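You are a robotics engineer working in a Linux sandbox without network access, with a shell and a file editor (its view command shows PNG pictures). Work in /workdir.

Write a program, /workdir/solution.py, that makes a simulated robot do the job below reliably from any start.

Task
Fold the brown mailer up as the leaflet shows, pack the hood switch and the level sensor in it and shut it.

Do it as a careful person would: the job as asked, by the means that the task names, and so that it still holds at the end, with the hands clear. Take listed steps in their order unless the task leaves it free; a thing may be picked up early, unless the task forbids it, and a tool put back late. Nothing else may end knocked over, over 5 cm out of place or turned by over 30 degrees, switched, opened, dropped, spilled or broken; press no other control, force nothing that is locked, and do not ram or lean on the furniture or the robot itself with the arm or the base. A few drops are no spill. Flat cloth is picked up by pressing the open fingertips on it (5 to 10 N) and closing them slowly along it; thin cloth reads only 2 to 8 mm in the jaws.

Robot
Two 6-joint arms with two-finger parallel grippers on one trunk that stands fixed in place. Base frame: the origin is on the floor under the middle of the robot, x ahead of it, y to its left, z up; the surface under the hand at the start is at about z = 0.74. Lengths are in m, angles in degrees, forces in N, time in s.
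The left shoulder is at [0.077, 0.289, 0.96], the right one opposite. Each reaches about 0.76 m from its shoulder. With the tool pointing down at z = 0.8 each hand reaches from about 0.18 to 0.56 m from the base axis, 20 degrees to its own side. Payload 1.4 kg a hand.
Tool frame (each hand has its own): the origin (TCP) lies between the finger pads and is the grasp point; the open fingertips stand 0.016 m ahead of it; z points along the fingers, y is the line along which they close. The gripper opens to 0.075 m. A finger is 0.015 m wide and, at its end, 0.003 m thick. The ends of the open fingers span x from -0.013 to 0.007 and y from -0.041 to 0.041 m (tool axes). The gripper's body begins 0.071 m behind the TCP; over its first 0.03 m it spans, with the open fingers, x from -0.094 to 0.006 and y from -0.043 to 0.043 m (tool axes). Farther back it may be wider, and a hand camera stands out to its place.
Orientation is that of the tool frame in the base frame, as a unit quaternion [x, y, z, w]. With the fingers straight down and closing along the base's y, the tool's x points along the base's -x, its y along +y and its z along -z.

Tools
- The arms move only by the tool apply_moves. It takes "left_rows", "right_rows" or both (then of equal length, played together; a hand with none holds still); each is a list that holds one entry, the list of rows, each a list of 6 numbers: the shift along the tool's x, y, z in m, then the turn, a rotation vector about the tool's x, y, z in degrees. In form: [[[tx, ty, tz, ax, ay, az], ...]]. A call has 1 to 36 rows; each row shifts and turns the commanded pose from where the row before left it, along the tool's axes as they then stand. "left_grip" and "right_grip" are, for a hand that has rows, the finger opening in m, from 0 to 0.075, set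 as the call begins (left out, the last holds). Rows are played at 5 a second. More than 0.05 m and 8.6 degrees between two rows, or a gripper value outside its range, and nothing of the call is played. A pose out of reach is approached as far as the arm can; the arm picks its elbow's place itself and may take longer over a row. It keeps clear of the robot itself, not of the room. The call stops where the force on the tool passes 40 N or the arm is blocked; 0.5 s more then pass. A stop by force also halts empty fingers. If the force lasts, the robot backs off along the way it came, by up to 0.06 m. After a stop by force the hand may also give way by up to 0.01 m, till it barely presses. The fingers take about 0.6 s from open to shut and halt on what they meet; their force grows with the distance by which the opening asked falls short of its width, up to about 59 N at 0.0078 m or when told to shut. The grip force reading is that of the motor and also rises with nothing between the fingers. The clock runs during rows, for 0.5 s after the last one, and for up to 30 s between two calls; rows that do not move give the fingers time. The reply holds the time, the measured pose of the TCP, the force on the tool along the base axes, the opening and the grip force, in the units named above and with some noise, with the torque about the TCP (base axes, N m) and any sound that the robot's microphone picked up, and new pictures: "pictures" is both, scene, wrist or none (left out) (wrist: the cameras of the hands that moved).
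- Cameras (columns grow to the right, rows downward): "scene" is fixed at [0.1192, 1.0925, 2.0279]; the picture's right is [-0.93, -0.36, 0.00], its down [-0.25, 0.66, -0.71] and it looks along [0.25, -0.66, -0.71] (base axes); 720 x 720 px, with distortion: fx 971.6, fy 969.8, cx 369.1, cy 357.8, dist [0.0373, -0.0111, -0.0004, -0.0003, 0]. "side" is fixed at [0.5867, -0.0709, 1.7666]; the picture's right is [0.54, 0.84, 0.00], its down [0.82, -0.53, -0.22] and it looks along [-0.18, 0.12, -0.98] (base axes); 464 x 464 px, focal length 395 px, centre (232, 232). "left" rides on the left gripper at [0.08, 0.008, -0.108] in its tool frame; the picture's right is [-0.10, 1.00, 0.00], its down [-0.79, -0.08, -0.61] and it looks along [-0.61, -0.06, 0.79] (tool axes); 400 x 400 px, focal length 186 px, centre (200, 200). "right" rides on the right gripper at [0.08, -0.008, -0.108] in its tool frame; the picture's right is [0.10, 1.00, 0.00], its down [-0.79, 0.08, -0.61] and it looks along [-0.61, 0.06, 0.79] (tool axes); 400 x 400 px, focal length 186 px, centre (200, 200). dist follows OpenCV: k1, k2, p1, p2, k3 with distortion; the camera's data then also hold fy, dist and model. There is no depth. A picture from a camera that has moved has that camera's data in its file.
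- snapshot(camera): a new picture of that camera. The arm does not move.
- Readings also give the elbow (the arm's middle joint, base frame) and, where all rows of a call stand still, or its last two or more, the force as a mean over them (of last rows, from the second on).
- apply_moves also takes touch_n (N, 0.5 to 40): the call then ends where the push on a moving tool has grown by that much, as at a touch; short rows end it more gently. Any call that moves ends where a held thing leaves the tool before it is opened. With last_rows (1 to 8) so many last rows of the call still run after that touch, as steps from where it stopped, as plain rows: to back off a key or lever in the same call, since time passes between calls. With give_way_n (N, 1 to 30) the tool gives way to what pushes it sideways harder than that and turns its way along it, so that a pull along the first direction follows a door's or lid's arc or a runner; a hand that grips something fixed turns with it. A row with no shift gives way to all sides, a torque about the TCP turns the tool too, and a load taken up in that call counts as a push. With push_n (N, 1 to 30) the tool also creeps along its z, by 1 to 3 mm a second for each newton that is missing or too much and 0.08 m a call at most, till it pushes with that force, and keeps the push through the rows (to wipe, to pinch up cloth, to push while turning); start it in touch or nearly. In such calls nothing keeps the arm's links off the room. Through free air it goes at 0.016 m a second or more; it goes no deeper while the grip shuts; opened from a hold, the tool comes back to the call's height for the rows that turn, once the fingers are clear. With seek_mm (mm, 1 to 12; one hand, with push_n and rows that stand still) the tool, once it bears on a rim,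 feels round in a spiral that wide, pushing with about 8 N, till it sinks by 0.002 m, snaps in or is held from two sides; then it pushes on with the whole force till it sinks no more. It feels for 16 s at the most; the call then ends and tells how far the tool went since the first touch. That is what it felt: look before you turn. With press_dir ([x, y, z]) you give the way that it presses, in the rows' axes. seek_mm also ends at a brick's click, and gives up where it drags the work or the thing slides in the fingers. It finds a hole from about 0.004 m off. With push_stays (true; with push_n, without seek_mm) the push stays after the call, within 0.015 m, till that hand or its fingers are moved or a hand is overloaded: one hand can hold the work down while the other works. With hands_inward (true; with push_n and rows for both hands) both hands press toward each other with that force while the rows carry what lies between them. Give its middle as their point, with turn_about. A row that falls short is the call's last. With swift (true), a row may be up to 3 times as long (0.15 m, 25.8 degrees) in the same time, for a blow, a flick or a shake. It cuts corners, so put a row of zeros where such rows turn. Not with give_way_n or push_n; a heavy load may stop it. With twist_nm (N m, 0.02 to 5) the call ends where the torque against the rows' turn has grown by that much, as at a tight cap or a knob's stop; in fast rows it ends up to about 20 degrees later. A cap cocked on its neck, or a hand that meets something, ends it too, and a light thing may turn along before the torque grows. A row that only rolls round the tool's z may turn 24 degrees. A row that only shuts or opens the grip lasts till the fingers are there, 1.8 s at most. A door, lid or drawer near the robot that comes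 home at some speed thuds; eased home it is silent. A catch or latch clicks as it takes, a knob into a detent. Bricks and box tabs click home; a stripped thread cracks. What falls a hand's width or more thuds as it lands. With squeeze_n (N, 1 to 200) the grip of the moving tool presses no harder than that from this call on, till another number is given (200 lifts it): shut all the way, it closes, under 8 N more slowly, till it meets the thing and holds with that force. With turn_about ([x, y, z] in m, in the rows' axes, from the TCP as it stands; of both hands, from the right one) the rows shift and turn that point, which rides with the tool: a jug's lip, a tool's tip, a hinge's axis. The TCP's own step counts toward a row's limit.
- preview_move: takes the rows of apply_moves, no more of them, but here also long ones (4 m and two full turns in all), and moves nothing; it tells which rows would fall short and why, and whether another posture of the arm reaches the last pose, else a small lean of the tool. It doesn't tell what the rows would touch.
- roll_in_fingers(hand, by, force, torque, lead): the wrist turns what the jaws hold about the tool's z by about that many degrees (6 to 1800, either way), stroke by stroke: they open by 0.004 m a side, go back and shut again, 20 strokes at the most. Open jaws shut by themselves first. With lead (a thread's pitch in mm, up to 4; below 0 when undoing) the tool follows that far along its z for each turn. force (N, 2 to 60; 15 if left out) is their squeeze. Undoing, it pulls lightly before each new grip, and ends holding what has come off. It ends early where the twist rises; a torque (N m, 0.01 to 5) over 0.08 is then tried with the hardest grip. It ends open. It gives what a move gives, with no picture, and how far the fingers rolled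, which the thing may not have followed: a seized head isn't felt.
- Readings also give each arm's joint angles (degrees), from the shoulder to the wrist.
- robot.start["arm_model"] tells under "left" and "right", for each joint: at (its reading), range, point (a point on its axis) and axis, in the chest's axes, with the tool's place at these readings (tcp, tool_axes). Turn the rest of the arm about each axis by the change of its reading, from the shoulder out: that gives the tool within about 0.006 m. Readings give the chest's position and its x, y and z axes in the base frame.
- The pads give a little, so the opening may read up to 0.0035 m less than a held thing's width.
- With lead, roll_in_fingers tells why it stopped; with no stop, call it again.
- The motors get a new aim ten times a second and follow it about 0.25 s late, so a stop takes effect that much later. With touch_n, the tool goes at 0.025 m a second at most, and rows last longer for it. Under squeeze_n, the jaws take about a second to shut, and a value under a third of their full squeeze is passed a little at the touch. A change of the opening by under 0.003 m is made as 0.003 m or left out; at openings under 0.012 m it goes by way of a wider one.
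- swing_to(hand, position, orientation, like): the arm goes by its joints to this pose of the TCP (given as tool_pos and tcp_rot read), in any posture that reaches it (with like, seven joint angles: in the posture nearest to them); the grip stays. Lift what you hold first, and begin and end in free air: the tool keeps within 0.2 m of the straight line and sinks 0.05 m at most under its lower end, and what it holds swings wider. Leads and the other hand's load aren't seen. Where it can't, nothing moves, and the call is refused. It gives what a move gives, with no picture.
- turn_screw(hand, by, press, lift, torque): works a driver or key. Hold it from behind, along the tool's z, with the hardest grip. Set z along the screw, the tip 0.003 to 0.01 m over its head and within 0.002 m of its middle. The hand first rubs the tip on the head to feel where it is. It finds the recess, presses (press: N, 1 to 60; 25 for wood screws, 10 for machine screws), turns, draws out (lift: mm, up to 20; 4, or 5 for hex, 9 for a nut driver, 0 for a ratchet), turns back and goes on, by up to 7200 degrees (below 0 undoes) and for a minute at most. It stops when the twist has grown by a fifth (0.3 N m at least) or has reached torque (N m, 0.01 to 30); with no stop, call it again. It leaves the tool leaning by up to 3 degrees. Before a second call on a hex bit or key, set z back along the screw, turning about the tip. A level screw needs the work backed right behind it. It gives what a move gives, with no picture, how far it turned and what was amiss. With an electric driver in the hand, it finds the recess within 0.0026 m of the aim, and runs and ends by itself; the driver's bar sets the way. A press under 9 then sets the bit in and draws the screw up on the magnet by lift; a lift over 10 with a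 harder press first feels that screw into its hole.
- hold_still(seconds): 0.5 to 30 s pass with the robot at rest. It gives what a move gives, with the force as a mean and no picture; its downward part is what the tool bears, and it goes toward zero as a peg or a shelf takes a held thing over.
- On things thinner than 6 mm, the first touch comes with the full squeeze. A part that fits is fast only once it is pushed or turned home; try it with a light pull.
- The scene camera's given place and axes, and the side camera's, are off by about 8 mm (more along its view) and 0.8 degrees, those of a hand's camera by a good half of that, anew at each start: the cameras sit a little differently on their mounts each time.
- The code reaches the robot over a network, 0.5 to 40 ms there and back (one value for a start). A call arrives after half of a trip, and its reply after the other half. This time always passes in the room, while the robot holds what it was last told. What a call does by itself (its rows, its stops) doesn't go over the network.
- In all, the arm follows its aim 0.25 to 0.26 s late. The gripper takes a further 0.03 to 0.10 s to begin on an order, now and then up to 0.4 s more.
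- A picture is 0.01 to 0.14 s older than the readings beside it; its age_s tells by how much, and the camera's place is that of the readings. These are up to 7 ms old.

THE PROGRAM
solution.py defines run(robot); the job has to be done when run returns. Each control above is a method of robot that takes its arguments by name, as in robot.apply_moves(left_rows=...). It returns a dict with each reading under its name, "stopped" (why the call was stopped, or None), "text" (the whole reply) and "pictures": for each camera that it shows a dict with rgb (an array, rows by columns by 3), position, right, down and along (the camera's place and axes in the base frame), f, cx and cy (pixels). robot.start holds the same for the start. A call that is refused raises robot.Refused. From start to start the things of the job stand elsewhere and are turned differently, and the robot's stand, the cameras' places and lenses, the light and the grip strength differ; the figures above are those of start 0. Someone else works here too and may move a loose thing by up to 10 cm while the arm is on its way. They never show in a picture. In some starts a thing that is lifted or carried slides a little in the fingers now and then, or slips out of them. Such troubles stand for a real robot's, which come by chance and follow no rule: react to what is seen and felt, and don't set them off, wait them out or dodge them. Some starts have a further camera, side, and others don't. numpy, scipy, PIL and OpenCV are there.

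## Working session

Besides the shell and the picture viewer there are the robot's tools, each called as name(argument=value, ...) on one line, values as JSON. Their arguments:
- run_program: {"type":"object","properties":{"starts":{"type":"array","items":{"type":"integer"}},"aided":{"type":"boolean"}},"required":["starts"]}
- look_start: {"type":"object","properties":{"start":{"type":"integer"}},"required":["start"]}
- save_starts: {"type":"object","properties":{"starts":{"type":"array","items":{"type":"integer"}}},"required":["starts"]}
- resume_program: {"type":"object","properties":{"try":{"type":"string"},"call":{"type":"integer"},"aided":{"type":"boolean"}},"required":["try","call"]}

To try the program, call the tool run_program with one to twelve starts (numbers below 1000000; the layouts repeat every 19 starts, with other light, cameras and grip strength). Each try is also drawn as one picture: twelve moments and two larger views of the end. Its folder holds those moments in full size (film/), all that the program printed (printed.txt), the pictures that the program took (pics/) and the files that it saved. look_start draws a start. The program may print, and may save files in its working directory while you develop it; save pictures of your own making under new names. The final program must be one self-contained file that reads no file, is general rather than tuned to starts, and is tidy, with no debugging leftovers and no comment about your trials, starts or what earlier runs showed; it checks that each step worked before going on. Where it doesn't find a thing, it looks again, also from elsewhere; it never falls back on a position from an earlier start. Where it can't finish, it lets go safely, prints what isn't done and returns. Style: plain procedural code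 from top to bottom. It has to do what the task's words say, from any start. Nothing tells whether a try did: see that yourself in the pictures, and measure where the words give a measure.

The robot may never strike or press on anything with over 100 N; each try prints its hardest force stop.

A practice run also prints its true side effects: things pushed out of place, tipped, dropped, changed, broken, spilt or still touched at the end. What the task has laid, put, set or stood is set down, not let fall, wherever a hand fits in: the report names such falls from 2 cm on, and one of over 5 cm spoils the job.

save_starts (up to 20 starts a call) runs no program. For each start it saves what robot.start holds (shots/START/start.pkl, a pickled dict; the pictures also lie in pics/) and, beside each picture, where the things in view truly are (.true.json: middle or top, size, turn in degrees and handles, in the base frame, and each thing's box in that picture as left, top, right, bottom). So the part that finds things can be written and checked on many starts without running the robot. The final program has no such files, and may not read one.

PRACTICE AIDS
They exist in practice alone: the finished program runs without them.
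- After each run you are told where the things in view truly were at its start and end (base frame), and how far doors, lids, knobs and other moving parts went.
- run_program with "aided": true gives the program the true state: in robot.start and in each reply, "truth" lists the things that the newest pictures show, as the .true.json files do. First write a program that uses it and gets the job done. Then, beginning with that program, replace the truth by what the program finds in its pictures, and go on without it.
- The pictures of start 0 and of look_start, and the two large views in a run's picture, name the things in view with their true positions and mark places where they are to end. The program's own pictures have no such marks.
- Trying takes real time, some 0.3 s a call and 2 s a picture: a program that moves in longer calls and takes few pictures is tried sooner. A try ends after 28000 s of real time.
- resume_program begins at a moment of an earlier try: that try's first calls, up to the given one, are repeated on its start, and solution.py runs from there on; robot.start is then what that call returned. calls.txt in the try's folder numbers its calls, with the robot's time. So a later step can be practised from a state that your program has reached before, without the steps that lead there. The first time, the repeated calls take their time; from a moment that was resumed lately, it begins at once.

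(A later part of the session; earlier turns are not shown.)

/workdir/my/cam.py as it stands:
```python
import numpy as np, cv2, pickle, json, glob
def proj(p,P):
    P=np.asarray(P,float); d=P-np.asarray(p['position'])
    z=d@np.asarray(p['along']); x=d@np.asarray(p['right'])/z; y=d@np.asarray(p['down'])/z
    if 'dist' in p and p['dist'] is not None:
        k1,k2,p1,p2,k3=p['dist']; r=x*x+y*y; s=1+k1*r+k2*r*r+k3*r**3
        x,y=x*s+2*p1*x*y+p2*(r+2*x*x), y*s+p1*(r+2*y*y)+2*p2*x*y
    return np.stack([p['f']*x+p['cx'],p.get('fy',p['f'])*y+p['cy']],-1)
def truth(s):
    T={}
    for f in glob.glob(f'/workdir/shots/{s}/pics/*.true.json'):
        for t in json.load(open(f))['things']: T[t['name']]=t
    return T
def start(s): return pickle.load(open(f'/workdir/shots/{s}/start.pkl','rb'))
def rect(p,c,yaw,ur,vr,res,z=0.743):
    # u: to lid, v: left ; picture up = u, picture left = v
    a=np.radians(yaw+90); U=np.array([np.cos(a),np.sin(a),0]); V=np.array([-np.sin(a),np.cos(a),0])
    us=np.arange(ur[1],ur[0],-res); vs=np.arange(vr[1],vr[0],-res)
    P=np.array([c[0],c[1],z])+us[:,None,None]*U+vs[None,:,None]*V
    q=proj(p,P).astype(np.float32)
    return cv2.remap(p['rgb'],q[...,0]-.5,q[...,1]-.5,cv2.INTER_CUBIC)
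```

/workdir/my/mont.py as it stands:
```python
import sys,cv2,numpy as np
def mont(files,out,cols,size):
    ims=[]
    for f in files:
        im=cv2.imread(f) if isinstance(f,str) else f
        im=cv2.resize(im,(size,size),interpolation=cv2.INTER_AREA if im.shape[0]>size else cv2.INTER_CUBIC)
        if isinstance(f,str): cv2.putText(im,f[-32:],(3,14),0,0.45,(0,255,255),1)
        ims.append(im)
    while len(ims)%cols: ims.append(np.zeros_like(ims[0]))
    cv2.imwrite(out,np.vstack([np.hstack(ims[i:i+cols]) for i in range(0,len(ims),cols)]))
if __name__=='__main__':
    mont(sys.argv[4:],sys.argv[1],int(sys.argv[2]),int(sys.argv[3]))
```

View /workdir/runs/002_start0/film.png

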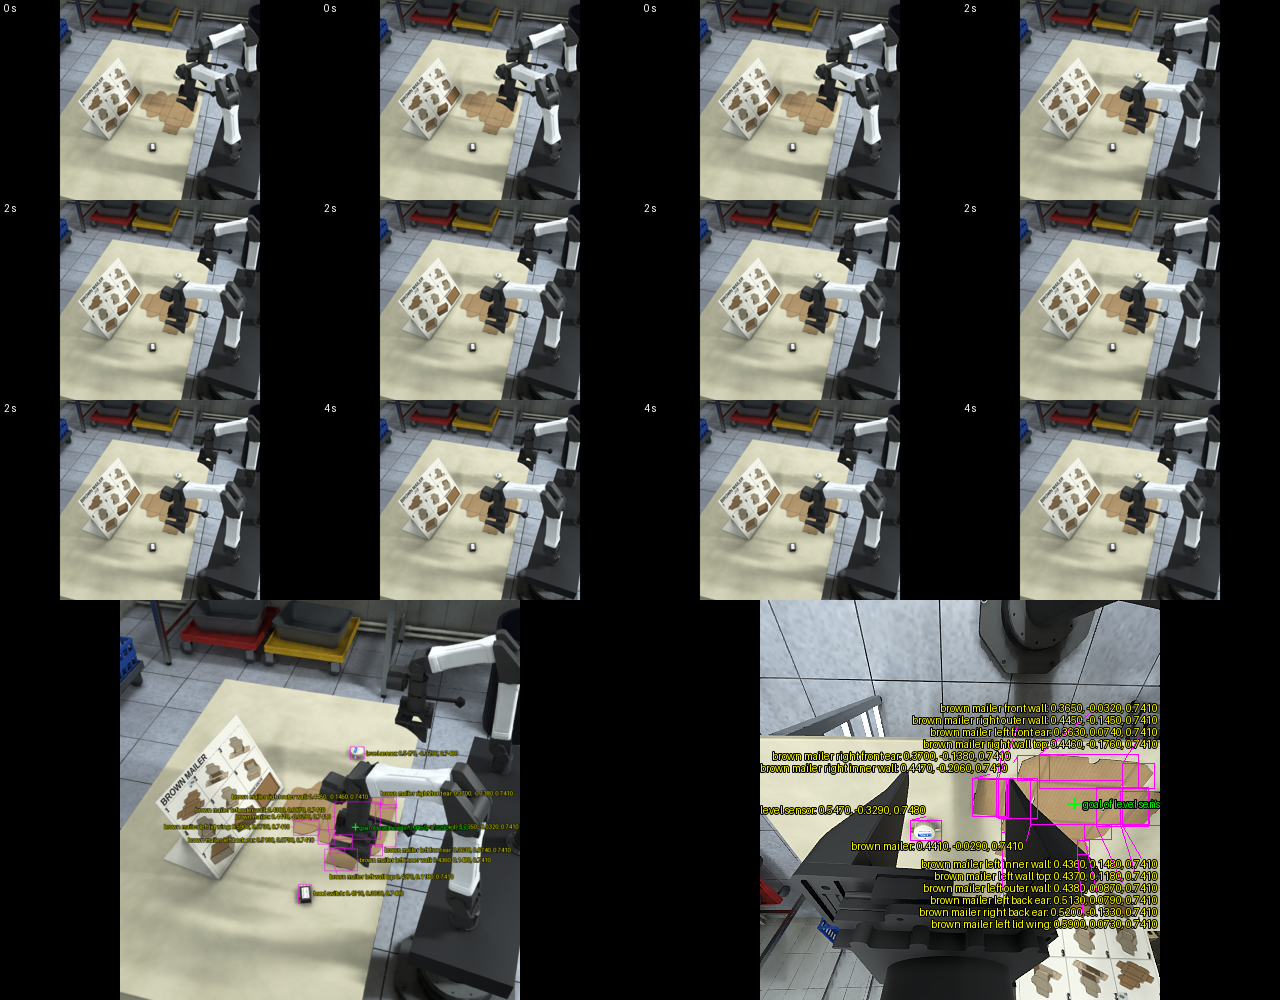

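```bash
cd /workdir; cat > my/geo1.py <<'E'
import sys; sys.path.insert(0,'my')
from cam import *
acc={}
for s in range(19):
    T=truth(s); d=start(s)
    print(s,{c:(round(p['f']),p['rgb'].shape[0],round(float(np.linalg.norm(p['position']-np.array(T['brown mailer']['centre']))/p['f']*1000),2)) for c,p in d['pictures'].items()})
    if 'brown mailer left inner wall' not in T or 'brown mailer right inner wall' not in T: continue
    a=np.array(T['brown mailer left inner wall']['handles'][0]);b=np.array(T['brown mailer right inner wall']['handles'][0])
    V=(a-b)/np.linalg.norm(a-b);U=np.array([V[1],-V[0],0]);c=(a+b)/2
    for n,t in T.items():
        if 'mailer' not in n: continue
        for k in ('centre','pivot','handles'):
            if k in t:
                p=np.array(t[k]).reshape(3)-c
                acc.setdefault((n,k),[]).append([p@U,p@V])
for k,v in sorted(acc.items()): print(k,len(v),np.round(np.mean(v,0)*1000,1))
E
python3 my/geo1.py; python3 my/mont.py my/a.png 2 800 shots/0/pics/000_left.png shots/8/pics/000_right.png
python3 -c "
import cv2,numpy as np
a=cv2.imread('shots/13/pics/000_scene.png')[0:280,400:680];b=cv2.imread('shots/17/pics/000_scene.png')[50:330,260:540];c=cv2.imread('shots/11/pics/000_scene.png')[60:340,440:720];d=cv2.imread('shots/8/pics/000_scene.png')[60:340,100:380]
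o=np.vstack([np.hstack([a,b]),np.hstack([c,d])]);o=(255*(o/255.)**0.55).astype('uint8')
cv2.imwrite('my/b.png',cv2.resize(o,None,fx=2.5,fy=2.5,interpolation=cv2.INTER_CUBIC))"
```

```text
0 {'scene': (972, 720, 1.79), 'right': (186, 400, 2.14), 'left': (186, 400, 2.12), 'side': (395, 464, 2.62)}
1 {'scene': (872, 720, 1.23), 'right': (186, 400, 3.32), 'left': (186, 400, 3.35), 'side': (497, 464, 2.27)}
2 {'scene': (806, 720, 1.36), 'right': (186, 400, 2.16), 'left': (186, 400, 3.55), 'side': (438, 464, 2.49)}
3 {'scene': (568, 720, 1.95), 'right': (186, 400, 3.4), 'left': (186, 400, 3.44), 'side': (608, 464, 2.43)}
4 {'scene': (680, 720, 1.55), 'right': (186, 400, 1.96), 'left': (186, 400, 2.08), 'side': (394, 464, 2.67)}
5 {'scene': (972, 720, 2.23), 'right': (186, 400, 2.3), 'left': (186, 400, 2.18), 'side': (488, 464, 2.13)}
6 {'scene': (842, 720, 1.3), 'right': (186, 400, 3.45), 'left': (186, 400, 2.43), 'side': (424, 464, 2.6)}
7 {'scene': (903, 720, 1.26), 'right': (186, 400, 3.64), 'left': (186, 400, 3.37), 'side': (349, 464, 3.28)}
8 {'scene': (739, 720, 1.4), 'right': (186, 400, 1.86), 'left': (186, 400, 1.95), 'side': (637, 464, 2.8)}
9 {'scene': (917, 720, 1.17), 'right': (186, 400, 2.37), 'left': (186, 400, 3.44), 'side': (359, 464, 3.17)}
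10 {'scene': (627, 720, 1.72), 'right': (186, 400, 3.24), 'left': (186, 400, 3.6), 'side': (373, 464, 3.07)}
11 {'scene': (824, 720, 1.33), 'right': (186, 400, 2.04), 'left': (186, 400, 3.72), 'side': (355, 464, 3.04)}
12 {'scene': (654, 720, 1.46), 'right': (186, 400, 1.91), 'left': (186, 400, 1.89), 'side': (408, 464, 2.47)}
13 {'scene': (914, 720, 1.09), 'right': (186, 400, 1.93), 'left': (186, 400, 2.28), 'side': (522, 464, 1.88)}
14 {'scene': (889, 720, 1.25), 'right': (186, 400, 3.48), 'left': (186, 400, 3.34), 'side': (374, 464, 3.07)}
15 {'scene': (713, 720, 1.49), 'right': (186, 400, 2.2), 'left': (186, 400, 3.4), 'side': (447, 464, 2.39)}
16 {'scene': (656, 720, 1.59), 'right': (186, 400, 2.12), 'left': (186, 400, 3.06), 'side': (423, 464, 2.5)}
17 {'scene': (820, 720, 1.16), 'right': (186, 400, 1.8), 'left': (186, 400, 2.36), 'side': (443, 464, 2.24)}
18 {'scene': (649, 720, 1.57), 'right': (186, 400, 1.85), 'left': (186, 400, 1.96), 'side': (433, 464, 2.36)}
('brown mailer', 'centre') 10 [-0.2 -0.1]
('brown mailer back wall', 'centre') 8 [76.8 -0.1]
('brown mailer back wall', 'pivot') 8 [48.9 -0.3]
('brown mailer front wall', 'centre') 5 [-76.4  -0.2]
('brown mailer front wall', 'pivot') 5 [-49.2  -0.3]
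('brown mailer left back ear', 'centre') 6 [ 75.3 106. ]
('brown mailer left back ear', 'handles') 6 [ 71.3 121.9]
('brown mailer left back ear', 'pivot') 6 [77.5 84.8]
('brown mailer left front ear', 'centre') 7 [-74.8 106.1]
('brown mailer left front ear', 'handles') 7 [-71.3 121.8]
('brown mailer left front ear', 'pivot') 7 [-77.3  84.5]
('brown mailer left inner wall', 'centre') 10 [1.000e-01 1.766e+02]
('brown mailer left inner wall', 'handles') 10 [  0.  196.2]
('brown mailer left inner wall', 'pivot') 10 [  0. 150.]
('brown mailer left lid wing', 'centre') 2 [151.7  96.5]
('brown mailer left lid wing', 'handles') 2 [161.5 115. ]
('brown mailer left lid wing', 'pivot') 2 [150.1  77. ]
('brown mailer left outer wall', 'centre') 8 [1.00e-01 1.16e+02]
('brown mailer left outer wall', 'pivot') 8 [ 0.3 88.2]
('brown mailer left wall top', 'centre') 9 [  0.2 146.6]
('brown mailer left wall top', 'pivot') 9 [1.000e-01 1.431e+02]
('brown mailer lid', 'centre') 2 [ 1.517e+02 -1.000e-01]
('brown mailer lid', 'pivot') 2 [104.2  -0.3]
('brown mailer right back ear', 'centre') 8 [  75.2 -106.1]
('brown mailer right back ear', 'handles') 8 [  71.6 -122.2]
('brown mailer right back ear', 'pivot') 8 [ 77.4 -85.2]
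('brown mailer right front ear', 'centre') 9 [ -75.  -106.3]
('brown mailer right front ear', 'handles') 9 [ -71.2 -122.1]
('brown mailer right front ear', 'pivot') 9 [-77.3 -85.1]
('brown mailer right inner wall', 'centre') 10 [ 1.00e-01 -1.77e+02]
('brown mailer right inner wall', 'handles') 10 [   0.  -196.2]
('brown mailer right inner wall', 'pivot') 10 [  -0.  -150.4]
('brown mailer right lid wing', 'centre') 3 [151.5 -96.9]
('brown mailer right lid wing', 'handles') 3 [ 161.5 -115.2]
('brown mailer right lid wing', 'pivot') 3 [150.1 -77.1]
('brown mailer right outer wall', 'centre') 9 [   0.3 -116.2]
('brown mailer right outer wall', 'pivot') 9 [ -0.  -88.4]
('brown mailer right wall top', 'centre') 10 [ 1.000e-01 -1.471e+02]
('brown mailer right wall top', 'pivot') 10 [ 1.000e-01 -1.434e+02]
```

View /workdir/my/a.png

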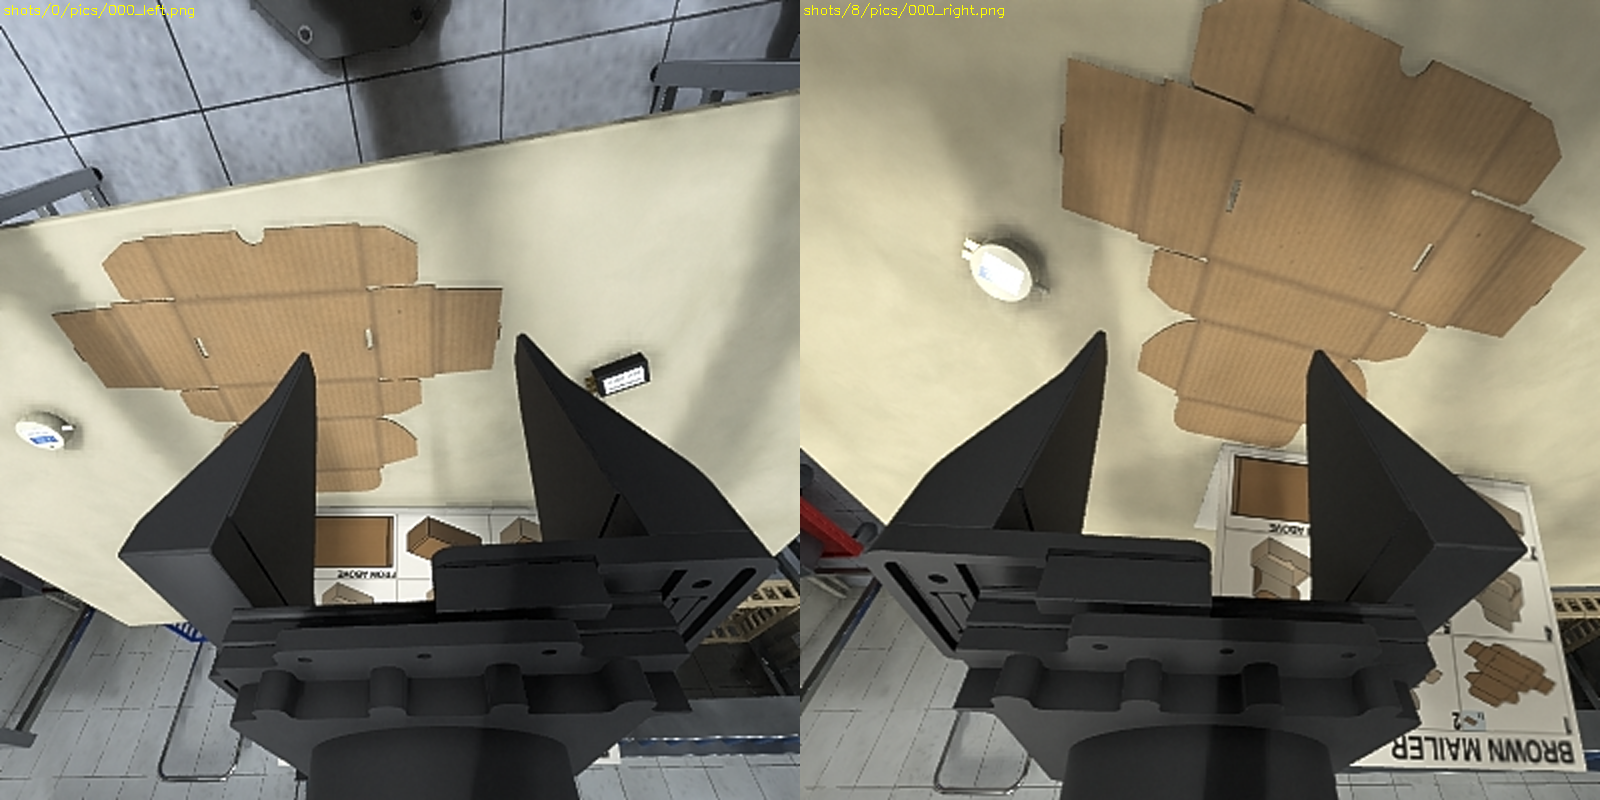

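View /workdir/my/b.png

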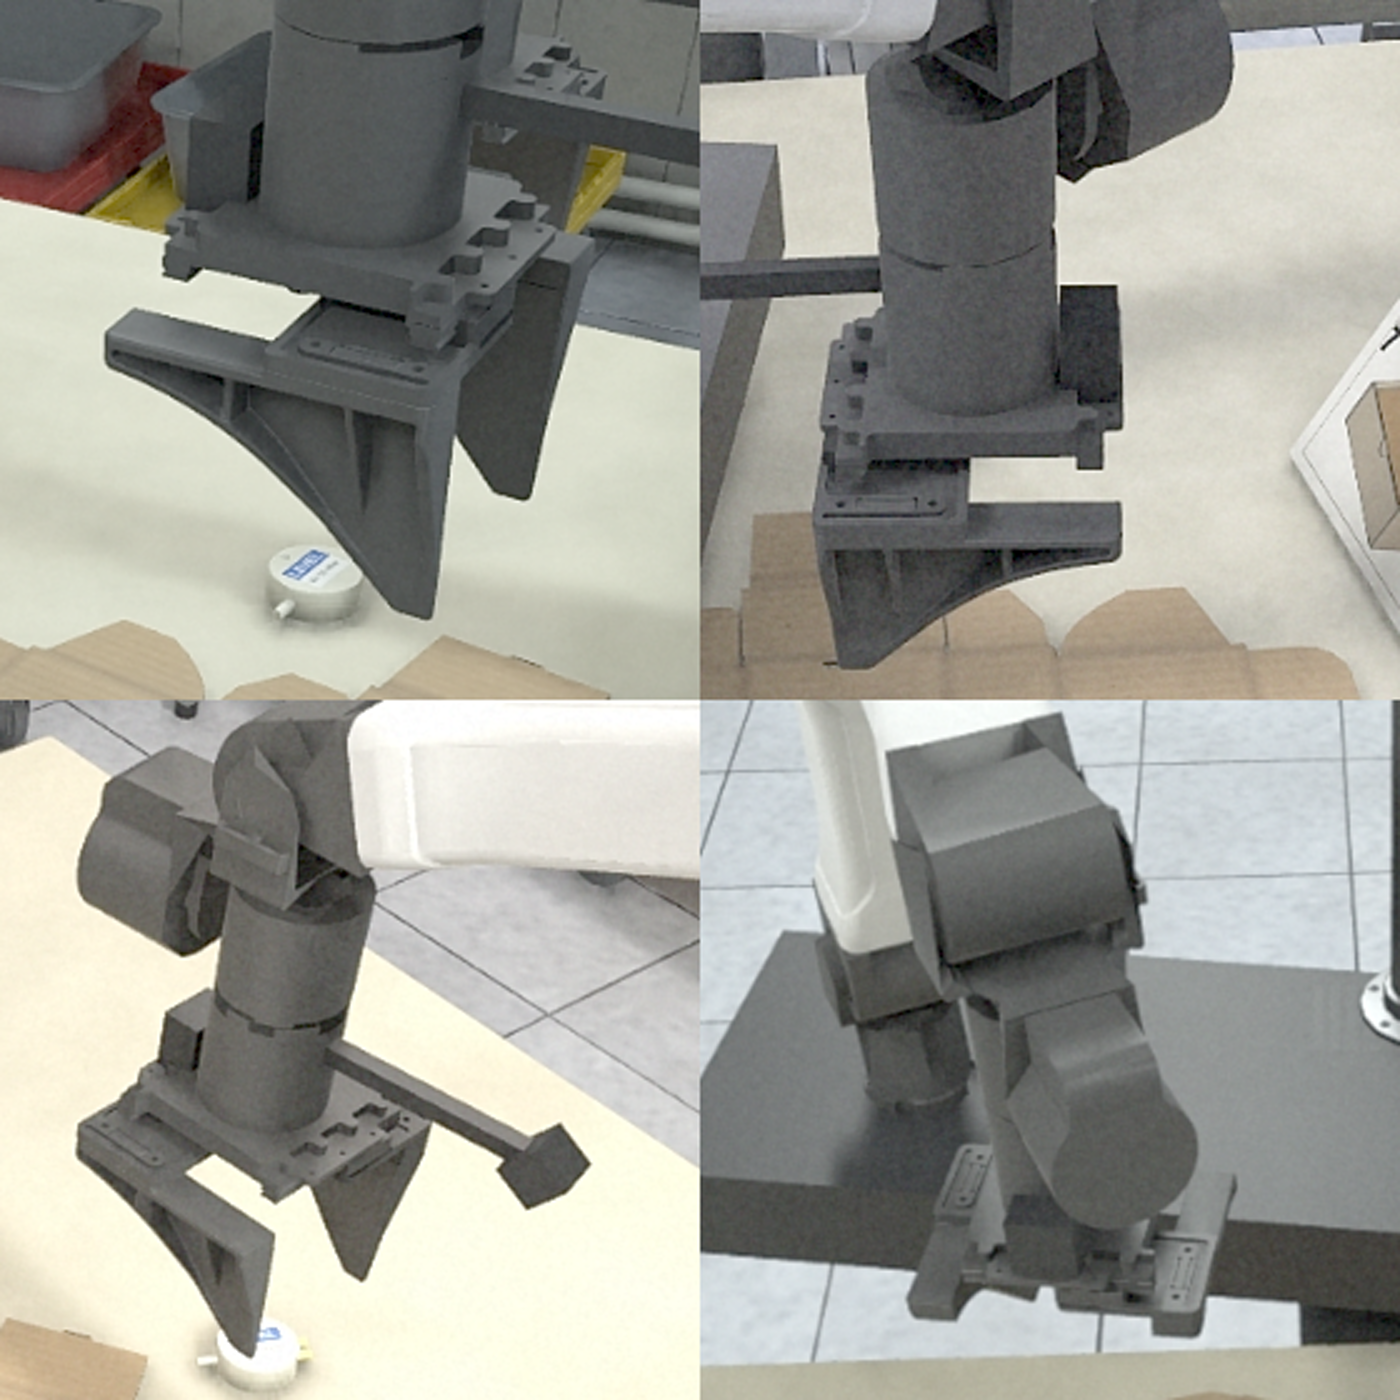

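```bash
cd /workdir; cat > my/lib.py <<'E'
import numpy as np, cv2, pickle, time
from scipy.spatial.transform import Rotation as Rot
np.set_printoptions(precision=4,suppress=True,linewidth=170)
def pose(p,R):
    T=np.eye(4);T[:3,:3]=R;T[:3,3]=p;return T
def inv(T):
    R=T[:3,:3].T;return pose(-R@T[:3,3],R)
def rv(v): return Rot.from_rotvec(v).as_matrix()
def logR(R): return Rot.from_matrix(R).as_rotvec()
def rx(a): return rv([np.radians(a),0,0])
def ry(a): return rv([0,np.radians(a),0])
def rz(a): return rv([0,0,np.radians(a)])
DOWN=np.diag([-1.,1,-1])
def reading(r,h): return pose(r[h+'_tool_pos'],Rot.from_quat(r[h+'_tcp_rot']).as_matrix())
J=[0,1,3,4,5,6]
def arm(start,h):
    m=start['arm_model'][h]
    c=np.array(start['chest position'])
    ax=np.array(m['axis'])[J]; ax/=np.linalg.norm(ax,axis=1)[:,None]
    return dict(q0=np.radians(np.array(m['at'])[J]),lim=np.radians(np.array(m['range'])[J]),pt=np.array(m['point'])[J]+c,ax=ax,
       T0=pose(np.array(m['tcp'])+c,Rot.from_matrix(np.array(m['tool_axes']).T).as_matrix()))
def fk(A,q,full=False):
    T=np.eye(4);ps=[];as_=[]
    for i in range(6):
        ps.append(T[:3,:3]@A['pt'][i]+T[:3,3]);as_.append(T[:3,:3]@A['ax'][i])
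        R=cv2.Rodrigues(A['ax'][i]*(q[i]-A['q0'][i]))[0]
        T=T@pose(A['pt'][i]-R@A['pt'][i],R)
    T=T@A['T0']
    if not full: return T
    ps=np.array(ps);as_=np.array(as_)
    return T,np.vstack([np.cross(as_,T[:3,3]-ps).T,as_.T]),ps
def ik(A,T,q=None,it=60):
    q=A['q0'].copy() if q is None else q.copy()
    for _ in range(it):
        F,Jm,_p=fk(A,q,True)
        e=np.r_[T[:3,3]-F[:3,3],cv2.Rodrigues(T[:3,:3]@F[:3,:3].T)[0].ravel()*0.2]
        if np.linalg.norm(e)<1e-5: break
        Jm=Jm*np.r_[1,1,1,.2,.2,.2][:,None]
        d=np.linalg.solve(Jm.T@Jm+1e-5*np.eye(6),Jm.T@e)
        q=np.clip(q+d*min(1,0.3/max(abs(d))),A['lim'][:,0],A['lim'][:,1])
    return q,np.linalg.norm(e)
def joints(r,h): return np.radians(np.array(r[h+'_joint angles'])[J])
def interp(A,B,n):
    w=logR(A[:3,:3].T@B[:3,:3])
    return [pose(A[:3,3]+(B[:3,3]-A[:3,3])*k/n,A[:3,:3]@rv(w*k/n)) for k in range(1,n+1)]
def row(A,B):
    D=inv(A)@B
    return [float(x) for x in np.r_[D[:3,3],np.degrees(logR(D[:3,:3]))]]
def diff(A,B): return np.r_[(A[:3,3]-B[:3,3])*1000,np.degrees(logR(A[:3,:3]@B[:3,:3].T))]
class Bot:
    def __init__(s,robot):
        s.robot=robot;s.r=robot.start;s.cmd={h:reading(s.r,h) for h in('left','right')};s.log=[]
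    def go(s,left=None,right=None,step=0.025,turn=7,n=None,**kw):
        P={}
        tg={h:(t if isinstance(t,list) else [t]) for h,t in(('left',left),('right',right)) if t is not None}
        cur=dict(s.cmd);P={h:[] for h in tg}
        for k in range(max(len(t) for t in tg.values())):
            nx={h:t[min(k,len(t)-1)] for h,t in tg.items()}
            m=n or max(1,*[int(np.ceil(max(np.linalg.norm(diff(nx[h],cur[h])[:3])/1000/step,np.linalg.norm(diff(nx[h],cur[h])[3:])/turn))) for h in tg])
            for h in tg: P[h]+=interp(cur[h],nx[h],m);cur[h]=nx[h]
        N=len(next(iter(P.values())))
        pics=kw.pop('pictures',None)
        for i in range(0,N,36):
            a=dict(kw)
            for h in P:
                seq=[s.cmd[h]]+P[h][i:i+36]
                a[h+'_rows']=[[row(x,y) for x,y in zip(seq,seq[1:])]];s.cmd[h]=seq[-1]
            if pics and i+36>=N: a['pictures']=pics
            s.r=s.robot.apply_moves(**a)
            if s.r['stopped']:
                print('STOPPED',s.r['stopped'])
                for h in P: s.cmd[h]=reading(s.r,h)
                break
        s.log.append((dict(s.cmd),s.r))
        return s.r
    def save(s,f='log.pkl'): pickle.dump(s.log,open(f,'wb'))
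E
cat > my/ws.py <<'E'
import sys; sys.path.insert(0,'my')
from lib import *; from cam import *
d=start(13); A=arm(d,'left')
for s in range(5):
    e=start(s); print(diff(fk(A,joints(e,'left')),reading(e,'left')))
for name,R in [('down',DOWN),('lean to +x 45',ry(-45)@DOWN),('point to -x 30',ry(30)@DOWN),('point to -x 45',ry(45)@DOWN),('point to -y 45',rx(-45)@DOWN),('point to +y 45',rx(45)@DOWN)]:
    print(name,R[:,2])
    for x in np.arange(0.7,0.1,-0.05):
        print('%.2f'%x,''.join('#' if ik(A,pose([x,y,0.76],R))[1]<1e-3 else '.' for y in np.arange(0.6,-0.41,-0.05)))
E
python3 my/ws.py
```

```text
[ 0.1208 -0.2334  0.2881 -0.0991 -0.0242 -0.0384]
[ 0.019  -0.065  -0.0508  0.0512  0.111   0.0695]
[ 0.0071 -0.1792 -0.1787 -0.0265 -0.0579  0.0054]
[-0.1757 -0.3475  0.4688  0.0184 -0.0716 -0.0509]
[-0.2538  0.1073  0.0927  0.0116  0.0315  0.0224]
down [ 0.  0. -1.]
0.70 .....................
0.65 .....................
0.60 .....................
0.55 ......#..............
0.50 ..#########..........
0.45 #############........
0.40 ##############.......
0.35 ###############......
0.30 ################.....
0.25 ################.....
0.20 #################....
0.15 #################....
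lean to +x 45 [ 0.7071  0.     -0.7071]
0.70 ...#######...........
0.65 .###########.........
0.60 ##############.......
0.55 ###############......
0.50 ################.....
0.45 ################.....
0.40 #################....
0.35 #################....
0.30 ######.##########....
0.25 ####.....########....
0.20 ####.....########....
0.15 ####.....########....
point to -x 30 [-0.5    0.    -0.866]
0.70 .....................
0.65 .....................
0.60 .....................
0.55 .....................
0.50 .....................
0.45 .....................
0.40 ....#####............
0.35 .###########.........
0.30 #############........
0.25 ###############......
0.20 ###############......
0.15 ################.....
point to -x 45 [-0.7071  0.     -0.7071]
0.70 .....................
0.65 .....................
0.60 .....................
0.55 .....................
0.50 .....................
0.45 .....................
0.40 .....................
0.35 .....................
0.30 ..#########..........
0.25 #############........
0.20 ##############.......
0.15 ###############......
point to -y 45 [ 0.     -0.7071 -0.7071]
0.70 .....................
0.65 .....................
0.60 .....................
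0.55 ........####.........
0.50 ......#########......
0.45 ....############.....
0.40 ...###############...
0.35 ..################...
0.30 ..#################..
0.25 .###################.
0.20 .###################.
0.15 .###################.
point to +y 45 [ 0.      0.7071 -0.7071]
0.70 .....................
0.65 .....................
0.60 .....................
0.55 .####................
0.50 #######..............
0.45 #########............
0.40 ##########...........
0.35 ###########..........
0.30 ###########..........
0.25 ############.........
0.20 ############.........
0.15 ############.........
```

```bash
cd /workdir; cat > solution.py <<'E'
import sys; sys.path.insert(0,'/workdir/my')
from lib import *
def run(robot):
    b=Bot(robot)
    c=np.array([0.34,-0.037,0.74])
    park={'left':pose([0.25,0.45,0.95],DOWN),'right':pose([0.25,-0.45,0.95],DOWN)}
    b.go(**park,step=0.04,pictures='both')
    for h,s in(('left',1),('right',-1)):
        L=[([0,0,.15],DOWN),([0,0,.08],DOWN),([0,0,.04],DOWN),([0,0,.08],DOWN),([0.04,0.0,.05],ry(-25)@DOWN),([-0.05,0.0,.05],ry(-45)@DOWN),
           ([0,s*0.1,.05],rx(-s*35)@DOWN),([0,s*0.15,.05],rz(-s*90)@ry(-40)@DOWN),([0,s*0.05,.05],rz(-s*90)@DOWN),([0,-s*0.02,.05],rz(-s*45)@ry(-20)@DOWN),
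           ([0,s*0.05,.05],rz(s*45)@DOWN),([0,0,.05],DOWN)]
        for p,R in L:
            r=b.go(**{h:pose(c+p,R)},step=0.03)
            d1=diff(reading(r,h),b.cmd[h])
            r=b.go(**{h:b.cmd[h]},n=2,pictures='both')
            print(h,p,np.round(d1,1),np.round(diff(reading(r,h),b.cmd[h]),1),r[h+'_contact_force'],r[h+'_joint angles'])
        for g in (0.04,0.01,0.0):
            r=b.go(**{h:b.cmd[h],h+'_grip':g},n=4,pictures='wrist'); print(r[h+'_gripper_width'],r[h+'_gripper_force'])
        b.go(**{h:[pose(c+[0,0,.15],DOWN),park[h]]},step=0.04)
    b.save()
E
```

```text
(no output)
```

run_program(starts=[13], aided=true)

```text
start 13: the program ran to its end; ended at 80 s after 57 calls; force stops 0; side effects: none; picture: runs/003_start13/film.png
truly, at the start (base frame, m): brown mailer middle [0.34, -0.037, 0.741], turned -93.0 degrees; hood switch middle [0.396, 0.359, 0.748], turned -58.0 degrees; brown mailer inside top [0.344, -0.037, 0.743], turned -93.0 degrees; level sensor middle [0.442, -0.24, 0.748], turned -94.0 degrees; brown mailer right wall top middle [0.332, -0.184, 0.741], turned to -0.0 degrees (shut 90.0, open 0.0); brown mailer right outer wall middle [0.334, -0.153, 0.741], turned to -0.0 degrees (shut 90.0, open 0.0); brown mailer right inner wall middle [0.331, -0.214, 0.741], turned to -0.0 degrees (shut 90.0, open 0.0); brown mailer right back ear middle [0.409, -0.147, 0.741], turned to 0.0 degrees (shut 90.0, open 0.0); brown mailer right front ear middle [0.259, -0.139, 0.741], turned to -0.0 degrees (shut 90.0, open 0.0); brown mailer right lid wing middle [0.486, -0.142, 0.741], turned to 0.0 degrees (shut 90.0, open 0.0); brown mailer back wall middle [0.417, -0.041, 0.741], turned to -0.0 degrees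 (shut 90.0, open 0.0); brown mailer left front ear middle [0.271, 0.073, 0.741], turned to -0.0 degrees (shut 90.0, open 0.0); brown mailer front wall middle [0.264, -0.033, 0.741], turned to 0.0 degrees (shut 90.0, open 0.0); brown mailer left outer wall middle [0.346, 0.079, 0.741], turned to -0.0 degrees (shut 90.0, open 0.0); brown mailer left wall top middle [0.348, 0.11, 0.741], turned to -0.0 degrees (shut 90.0, open 0.0); brown mailer left inner wall middle [0.349, 0.139, 0.741], turned to -0.0 degrees (shut 90.0, open 0.0)
truly, at the end (base frame, m): brown mailer middle [0.341, -0.034, 0.742], turned -94.0 degrees; hood switch middle [0.396, 0.359, 0.748], turned -58.0 degrees; brown mailer inside top [0.345, -0.035, 0.743], turned -94.0 degrees; level sensor middle [0.442, -0.24, 0.748], turned -94.0 degrees; brown mailer back wall middle [0.417, -0.039, 0.742], turned to -0.0 degrees (shut 90.0, open 0.0); brown mailer lid middle [0.492, -0.044, 0.742], turned to 0.0 degrees (shut 90.0, open 0.0); brown mailer right back ear middle [0.409, -0.145, 0.742], turned to 0.0 degrees (shut 90.0, open 0.0); brown mailer left back ear middle [0.422, 0.067, 0.742], turned to -0.0 degrees (shut 90.0, open 0.0); brown mailer front wall middle [0.264, -0.03, 0.742], turned to -0.0 degrees (shut 90.0, open 0.0); brown mailer right outer wall middle [0.333, -0.15, 0.742], turned to 0.0 degrees (shut 90.0, open 0.0); brown mailer left outer wall middle [0.348, 0.081, 0.742], turned to -0.0 degrees (shut 90.0, open 0.0); brown mailer right lid wing middle [0.486, -0.14, 0.742], turned to 0.0 degrees (shut 90.0, open 0.0); brown mailer left lid wing middle [0.498, 0.053, 0.742], turned to -0.0 degrees (shut 90.0, open 0.0); brown mailer right wall top middle [0.332, -0.181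, 0.742], turned to -0.0 degrees (shut 90.0, open 0.0); brown mailer left wall top middle [0.35, 0.112, 0.742], turned to 0.0 degrees (shut 90.0, open 0.0); brown mailer right inner wall middle [0.33, -0.211, 0.742], turned to -0.0 degrees (shut 90.0, open 0.0)
truly, parts that move: brown mailer right wall top turns from 90 (shut) to 0 (open) degrees: -0 at the start, -0 to -0 on the way, -0 at the end; brown mailer right outer wall turns from 90 (shut) to 0 (open) degrees: -0 at the start, -0 to -0 on the way, 0 at the end; brown mailer right inner wall turns from 90 (shut) to 0 (open) degrees: -0 at the start, -0 to -0 on the way, -0 at the end; brown mailer right back ear turns from 90 (shut) to 0 (open) degrees: 0 at the start, 0 to 0 on the way, 0 at the end; brown mailer right front ear turns from 90 (shut) to 0 (open) degrees: -0 at the start, -0 to -0 on the way, 0 at the end; brown mailer right lid wing turns from 90 (shut) to 0 (open) degrees: 0 at the start, 0 to 0 on the way, 0 at the end; brown mailer back wall turns from 90 (shut) to 0 (open) degrees: -0 at the start, -0 to -0 on the way, -0 at the end; brown mailer left front ear turns from 90 (shut) to 0 (open) degrees: -0 at the start, -0 to -0 on the way, -0 at the end
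 27.3   4.8 -18.7   1.1   9.1  -0.6] [9.5, -8.0, -2.8] [46.8, 52.0, 0.0, 77.0, 37.9, 84.8, 2.8]
left [0, 0.05, 0.05] [ 34.8  -0.2 -15.6   0.5   5.9  -2.2] [ 33.2  -0.  -17.    0.9   6.3  -1. ] [8.3, -5.8, -3.3] [35.5, 52.0, 0.0, 78.6, 55.1, 87.0, 79.3]
left [0, 0, 0.05] [36.8 -0.6 -0.1 -0.5  5.2  1.3] [36.6 -0.3 -0.2 -0.3  5.3  1. ] [-12.0, 11.3, 0.5] [41.7, 65.4, 0.0, 48.6, 69.7, 86.2, 42.7]
0.04 0.1
0.0101 0.0
0.0 41.8
right [0, 0, 0.15] [ -32.1 -123.2   18.6    0.3    0.8    1.3] [ -32.1 -122.8   18.6    0.2    0.8    0.8] [-6.7, -4.3, -1.6] [25.5, 13.9, 0.0, 105.5, 61.2, 89.4, 24.7]
right [0, 0, 0.08] [ -28.8 -120.9   26.     0.3    0.5    0.7] [ -24.7 -118.8   25.2    0.9   -0.5    0.7] [1.0, -1.1, 3.3] [25.5, 19.6, 0.0, 113.3, 46.3, 89.4, 24.8]
right [0, 0, 0.04] [ -27.7 -120.3   25.5    0.5    0.5    0.7] [ -24.2 -118.6   24.8    0.9   -0.5    0.7] [0.5, 0.3, 3.9] [25.5, 24.7, 0.0, 116.8, 37.7, 89.4, 24.8]
right [0, 0, 0.08] [ -28.5 -121.     6.7    0.3    0.7    0.7] [ -31.6 -122.3    7.4    0.     1.5    0.7] [0.5, -0.2, -4.5] [25.5, 22.1, 0.0, 114.9, 44.4, 89.4, 24.8]
right [0.04, 0.0, 0.05] [ -39.4 -123.3    9.    -0.8    4.4    0.8] [ -31.3 -120.9   10.5   -0.4    2.3    0.6] [6.1, 2.5, -2.3] [28.3, 16.0, 0.0, 131.2, 12.7, 100.6, 25.7]
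right [-0.05, 0.0, 0.05] [  18.6 -121.8   10.3   -1.    15.5    1.6] [  24.9 -119.6   12.3   -0.4   13.9    1.1] [6.4, 2.7, -2.0] [34.7, 6.7, 0.0, 145.5, 1.4, 106.8, 29.6]
right [0, -0.1, 0.05] [  32.1 -122.6    4.8   -2.5    9.6   -1. ] [  25.5 -120.8    9.    -1.6   11.1   -0.4] [-6.8, 2.7, 1.9] [-7.6, 42.7, 0.0, 99.2, 53.5, 58.3, -8.2]
right [0, -0.15, 0.05] [  26.1 -120.8   -1.7   -1.3   13.3   -0.8] [  25.8 -120.6   -1.6   -1.2   13.     0.1] [5.0, -0.1, -4.0] [-12.9, 37.7, 0.0, 105.1, 59.4, 55.0, -105.3]
right [0, -0.05, 0.05] [  28.8 -112.7    9.1    3.3   10.8    1.7] [  26.6 -117.     9.8    1.5   11.     0.8] [-7.3, -4.1, 1.0] [21.9, 34.0, 0.0, 104.0, 51.6, 84.6, -69.3]
right [0, 0.02, 0.05] [  24.  -184.5   11.1  -13.    18.2   41. ] [  23.8 -184.5   11.1  -13.1   18.2   40.8] [-5.7, -2.4, 1.9] [22.0, 34.1, 0.0, 103.5, 51.6, 84.3, -62.9]
right [0, -0.05, 0.05] [  24.8 -114.1   11.5   12.9    3.4  128.7] [  24.7 -114.1   11.6   12.8    3.3  128.4] [-5.9, -3.5, 1.3] [22.0, 34.1, 0.0, 103.3, 51.6, 84.3, -62.3]
right [0, 0, 0.05] [ -17.9 -192.4    8.4   14.4    5.5  125.4] [ -16.4 -191.5    8.2   14.7    5.1  127.1] [6.6, 4.2, -1.9] [20.5, 21.3, 0.0, 123.6, 46.2, 84.4, -107.7]
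0.04 0.0
0.0101 0.0
0.0 41.6
```

```bash
cd /workdir; head -30 runs/003_start13/printed.txt; python3 -c "
import pickle
L=pickle.load(open('runs/003_start13/log.pkl','rb'))
for i,(c,r) in enumerate(L):
    t=[l for l in r['text'].split('\n') if not l.startswith(('left_','right_','chest','time_s'))and 'joints allow' not in l]
    if t: print(i,t)
"
```

```text
left [0, 0, 0.15] [ 3.7  0.9  3.5 -1.6 -1.6 -1. ] [ 0.7  3.5  4.2 -0.9 -0.9 -0.7] [-8.9, 9.6, -3.2] [45.8, 45.6, 0.0, 60.4, 72.8, 90.0, 45.2]
left [0, 0, 0.08] [-0.2  3.7 12.8 -0.  -0.  -0.6] [ 2.7  0.8 12.3 -0.7 -0.7 -0.6] [1.3, -1.0, 3.7] [45.9, 49.1, 0.0, 68.3, 61.5, 90.0, 45.3]
left [0, 0, 0.04] [ 1.   1.9 12.2 -0.2 -0.1 -0.6] [ 2.9  0.2 11.9 -0.6 -0.6 -0.6] [1.3, -1.9, 2.5] [45.9, 52.6, 0.0, 71.6, 55.0, 90.0, 45.3]
left [0, 0, 0.08] [ -3.8   6.9 -21.1   1.1   1.3  -0.6] [ -5.3   8.7 -20.5   1.6   1.6  -0.6] [-0.4, 0.5, -4.7] [45.9, 52.4, 0.0, 70.5, 59.4, 90.0, 45.4]
left [0.04, 0.0, 0.05] [-12.7  10.  -15.2   2.    4.5  -0.4] [ -5.2   6.7 -13.1   1.3   2.5  -0.2] [7.3, -6.6, -1.6] [48.9, 45.2, 0.0, 88.8, 31.7, 107.6, 46.2]
left [-0.05, 0.0, 0.05] [27.9  5.1 -9.6  1.8  9.  -0.7] [29.2  4.3 -9.   1.5  8.5 -0.4] [4.5, -6.5, -3.0] [59.8, 35.4, 0.0, 109.1, 16.0, 121.4, 53.3]
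left [0, 0.1, 0.05] [37.8  1.1 -4.6  1.4  4.6  1.8] [32.5  0.8 -2.5  0.6  5.8  0.8] [-7.7, 1.0, 1.8] [21.0, 41.0, 0.0, 104.1, 25.7, 56.3, 26.5]
left [0, 0.15, 0.05] [ 24.8   1.5 -14.2   1.9  10.    2. ] [ 25.8   0.9 -14.1   1.7   9.1   0.7] [6.7, -2.9, -3.1] [19.5, 32.4, 0.0, 116.1, 24.2, 51.4, -64.0]
left [0, 0.05, 0.05] [ 35.2 -12.2  -2.8  -4.1   5.8  -1.4] [30.2 -4.  -1.4 -1.9  6.6 -0.7] [-9.1, 8.6, 1.0] [45.1, 53.9, 0.0, 69.8, 59.7, 84.0, -45.8]
left [0, -0.02, 0.05] [ 26.5   6.4 -17.9   1.6   9.3  -2. ] [ 27.3   4.8 -18.7   1.1   9.1  -0.6] [9.5, -8.0, -2.8] [46.8, 52.0, 0.0, 77.0, 37.9, 84.8, 2.8]
left [0, 0.05, 0.05] [ 34.8  -0.2 -15.6   0.5   5.9  -2.2] [ 33.2  -0.  -17.    0.9   6.3  -1. ] [8.3, -5.8, -3.3] [35.5, 52.0, 0.0, 78.6, 55.1, 87.0, 79.3]
left [0, 0, 0.05] [36.8 -0.6 -0.1 -0.5  5.2  1.3] [36.6 -0.3 -0.2 -0.3  5.3  1. ] [-12.0, 11.3, 0.5] [41.7, 65.4, 0.0, 48.6, 69.7, 86.2, 42.7]
0.04 0.1
0.0101 0.0
0.0 41.8
right [0, 0, 0.15] [ -32.1 -123.2   18.6    0.3    0.8    1.3] [ -32.1 -122.8   18.6    0.2    0.8    0.8] [-6.7, -4.3, -1.6] [25.5, 13.9, 0.0, 105.5, 61.2, 89.4, 24.7]
right [0, 0, 0.08] [ -28.8 -120.9   26.     0.3    0.5    0.7] [ -24.7 -118.8   25.2    0.9   -0.5    0.7] [1.0, -1.1, 3.3] [25.5, 19.6, 0.0, 113.3, 46.3, 89.4, 24.8]
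right [0, 0, 0.04] [ -27.7 -120.3   25.5    0.5    0.5    0.7] [ -24.2 -118.6   24.8    0.9   -0.5    0.7] [0.5, 0.3, 3.9] [25.5, 24.7, 0.0, 116.8, 37.7, 89.4, 24.8]
right [0, 0, 0.08] [ -28.5 -121.     6.7    0.3    0.7    0.7] [ -31.6 -122.3    7.4    0.     1.5    0.7] [0.5, -0.2, -4.5] [25.5, 22.1, 0.0, 114.9, 44.4, 89.4, 24.8]
right [0.04, 0.0, 0.05] [ -39.4 -123.3    9.    -0.8    4.4    0.8] [ -31.3 -120.9   10.5   -0.4    2.3    0.6] [6.1, 2.5, -2.3] [28.3, 16.0, 0.0, 131.2, 12.7, 100.6, 25.7]
right [-0.05, 0.0, 0.05] [  18.6 -121.8   10.3   -1.    15.5    1.6] [  24.9 -119.6   12.3   -0.4   13.9    1.1] [6.4, 2.7, -2.0] [34.7, 6.7, 0.0, 145.5, 1.4, 106.8, 29.6]
right [0, -0.1, 0.05] [  32.1 -122.6    4.8   -2.5    9.6   -1. ] [  25.5 -120.8    9.    -1.6   11.1   -0.4] [-6.8, 2.7, 1.9] [-7.6, 42.7, 0.0, 99.2, 53.5, 58.3, -8.2]
right [0, -0.15, 0.05] [  26.1 -120.8   -1.7   -1.3   13.3   -0.8] [  25.8 -120.6   -1.6   -1.2   13.     0.1] [5.0, -0.1, -4.0] [-12.9, 37.7, 0.0, 105.1, 59.4, 55.0, -105.3]
right [0, -0.05, 0.05] [  28.8 -112.7    9.1    3.3   10.8    1.7] [  26.6 -117.     9.8    1.5   11.     0.8] [-7.3, -4.1, 1.0] [21.9, 34.0, 0.0, 104.0, 51.6, 84.6, -69.3]
right [0, 0.02, 0.05] [  24.  -184.5   11.1  -13.    18.2   41. ] [  23.8 -184.5   11.1  -13.1   18.2   40.8] [-5.7, -2.4, 1.9] [22.0, 34.1, 0.0, 103.5, 51.6, 84.3, -62.9]
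right [0, -0.05, 0.05] [  24.8 -114.1   11.5   12.9    3.4  128.7] [  24.7 -114.1   11.6   12.8    3.3  128.4] [-5.9, -3.5, 1.3] [22.0, 34.1, 0.0, 103.3, 51.6, 84.3, -62.3]
right [0, 0, 0.05] [ -17.9 -192.4    8.4   14.4    5.5  125.4] [ -16.4 -191.5    8.2   14.7    5.1  127.1] [6.6, 4.2, -1.9] [20.5, 21.3, 0.0, 123.6, 46.2, 84.4, -107.7]
0.04 0.0
0.0101 0.0
0.0 41.6
11 ["left hand out of reach, approached as far as the arm can: row 3 (row 3: the arm would meet the robot's body; short by 0.03 m and 7.0 degrees)"]
28 ['left hand out of reach, approached as far as the arm can: row 3 (row 3: joint 4 at its end (1 is at the shoulder); short by 0.033 m and 0.0 degrees)']
29 ['right hand out of reach, approached as far as the arm can: row 11 (row 11: the arm would meet the other arm; short by 0.01 m and 0.0 degrees)']
39 ["right hand out of reach, approached as far as the arm can: row 2 (row 2: the arm would meet the robot's body; short by 0.024 m and 5.0 degrees)"]
47 ['right hand out of reach, approached as far as the arm can: row 2 (row 2: the arm would meet the other arm; short by 0.008 m and 5.0 degrees)']
49 ['right hand out of reach, approached as far as the arm can: row 1 (row 1: the arm would meet the other arm; short by 0.005 m and 6.0 degrees)']
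56 ['right hand out of reach, approached as far as the arm can: row 6 (row 6: the arm would meet the other arm; short by 0.022 m and 0.0 degrees)']
```

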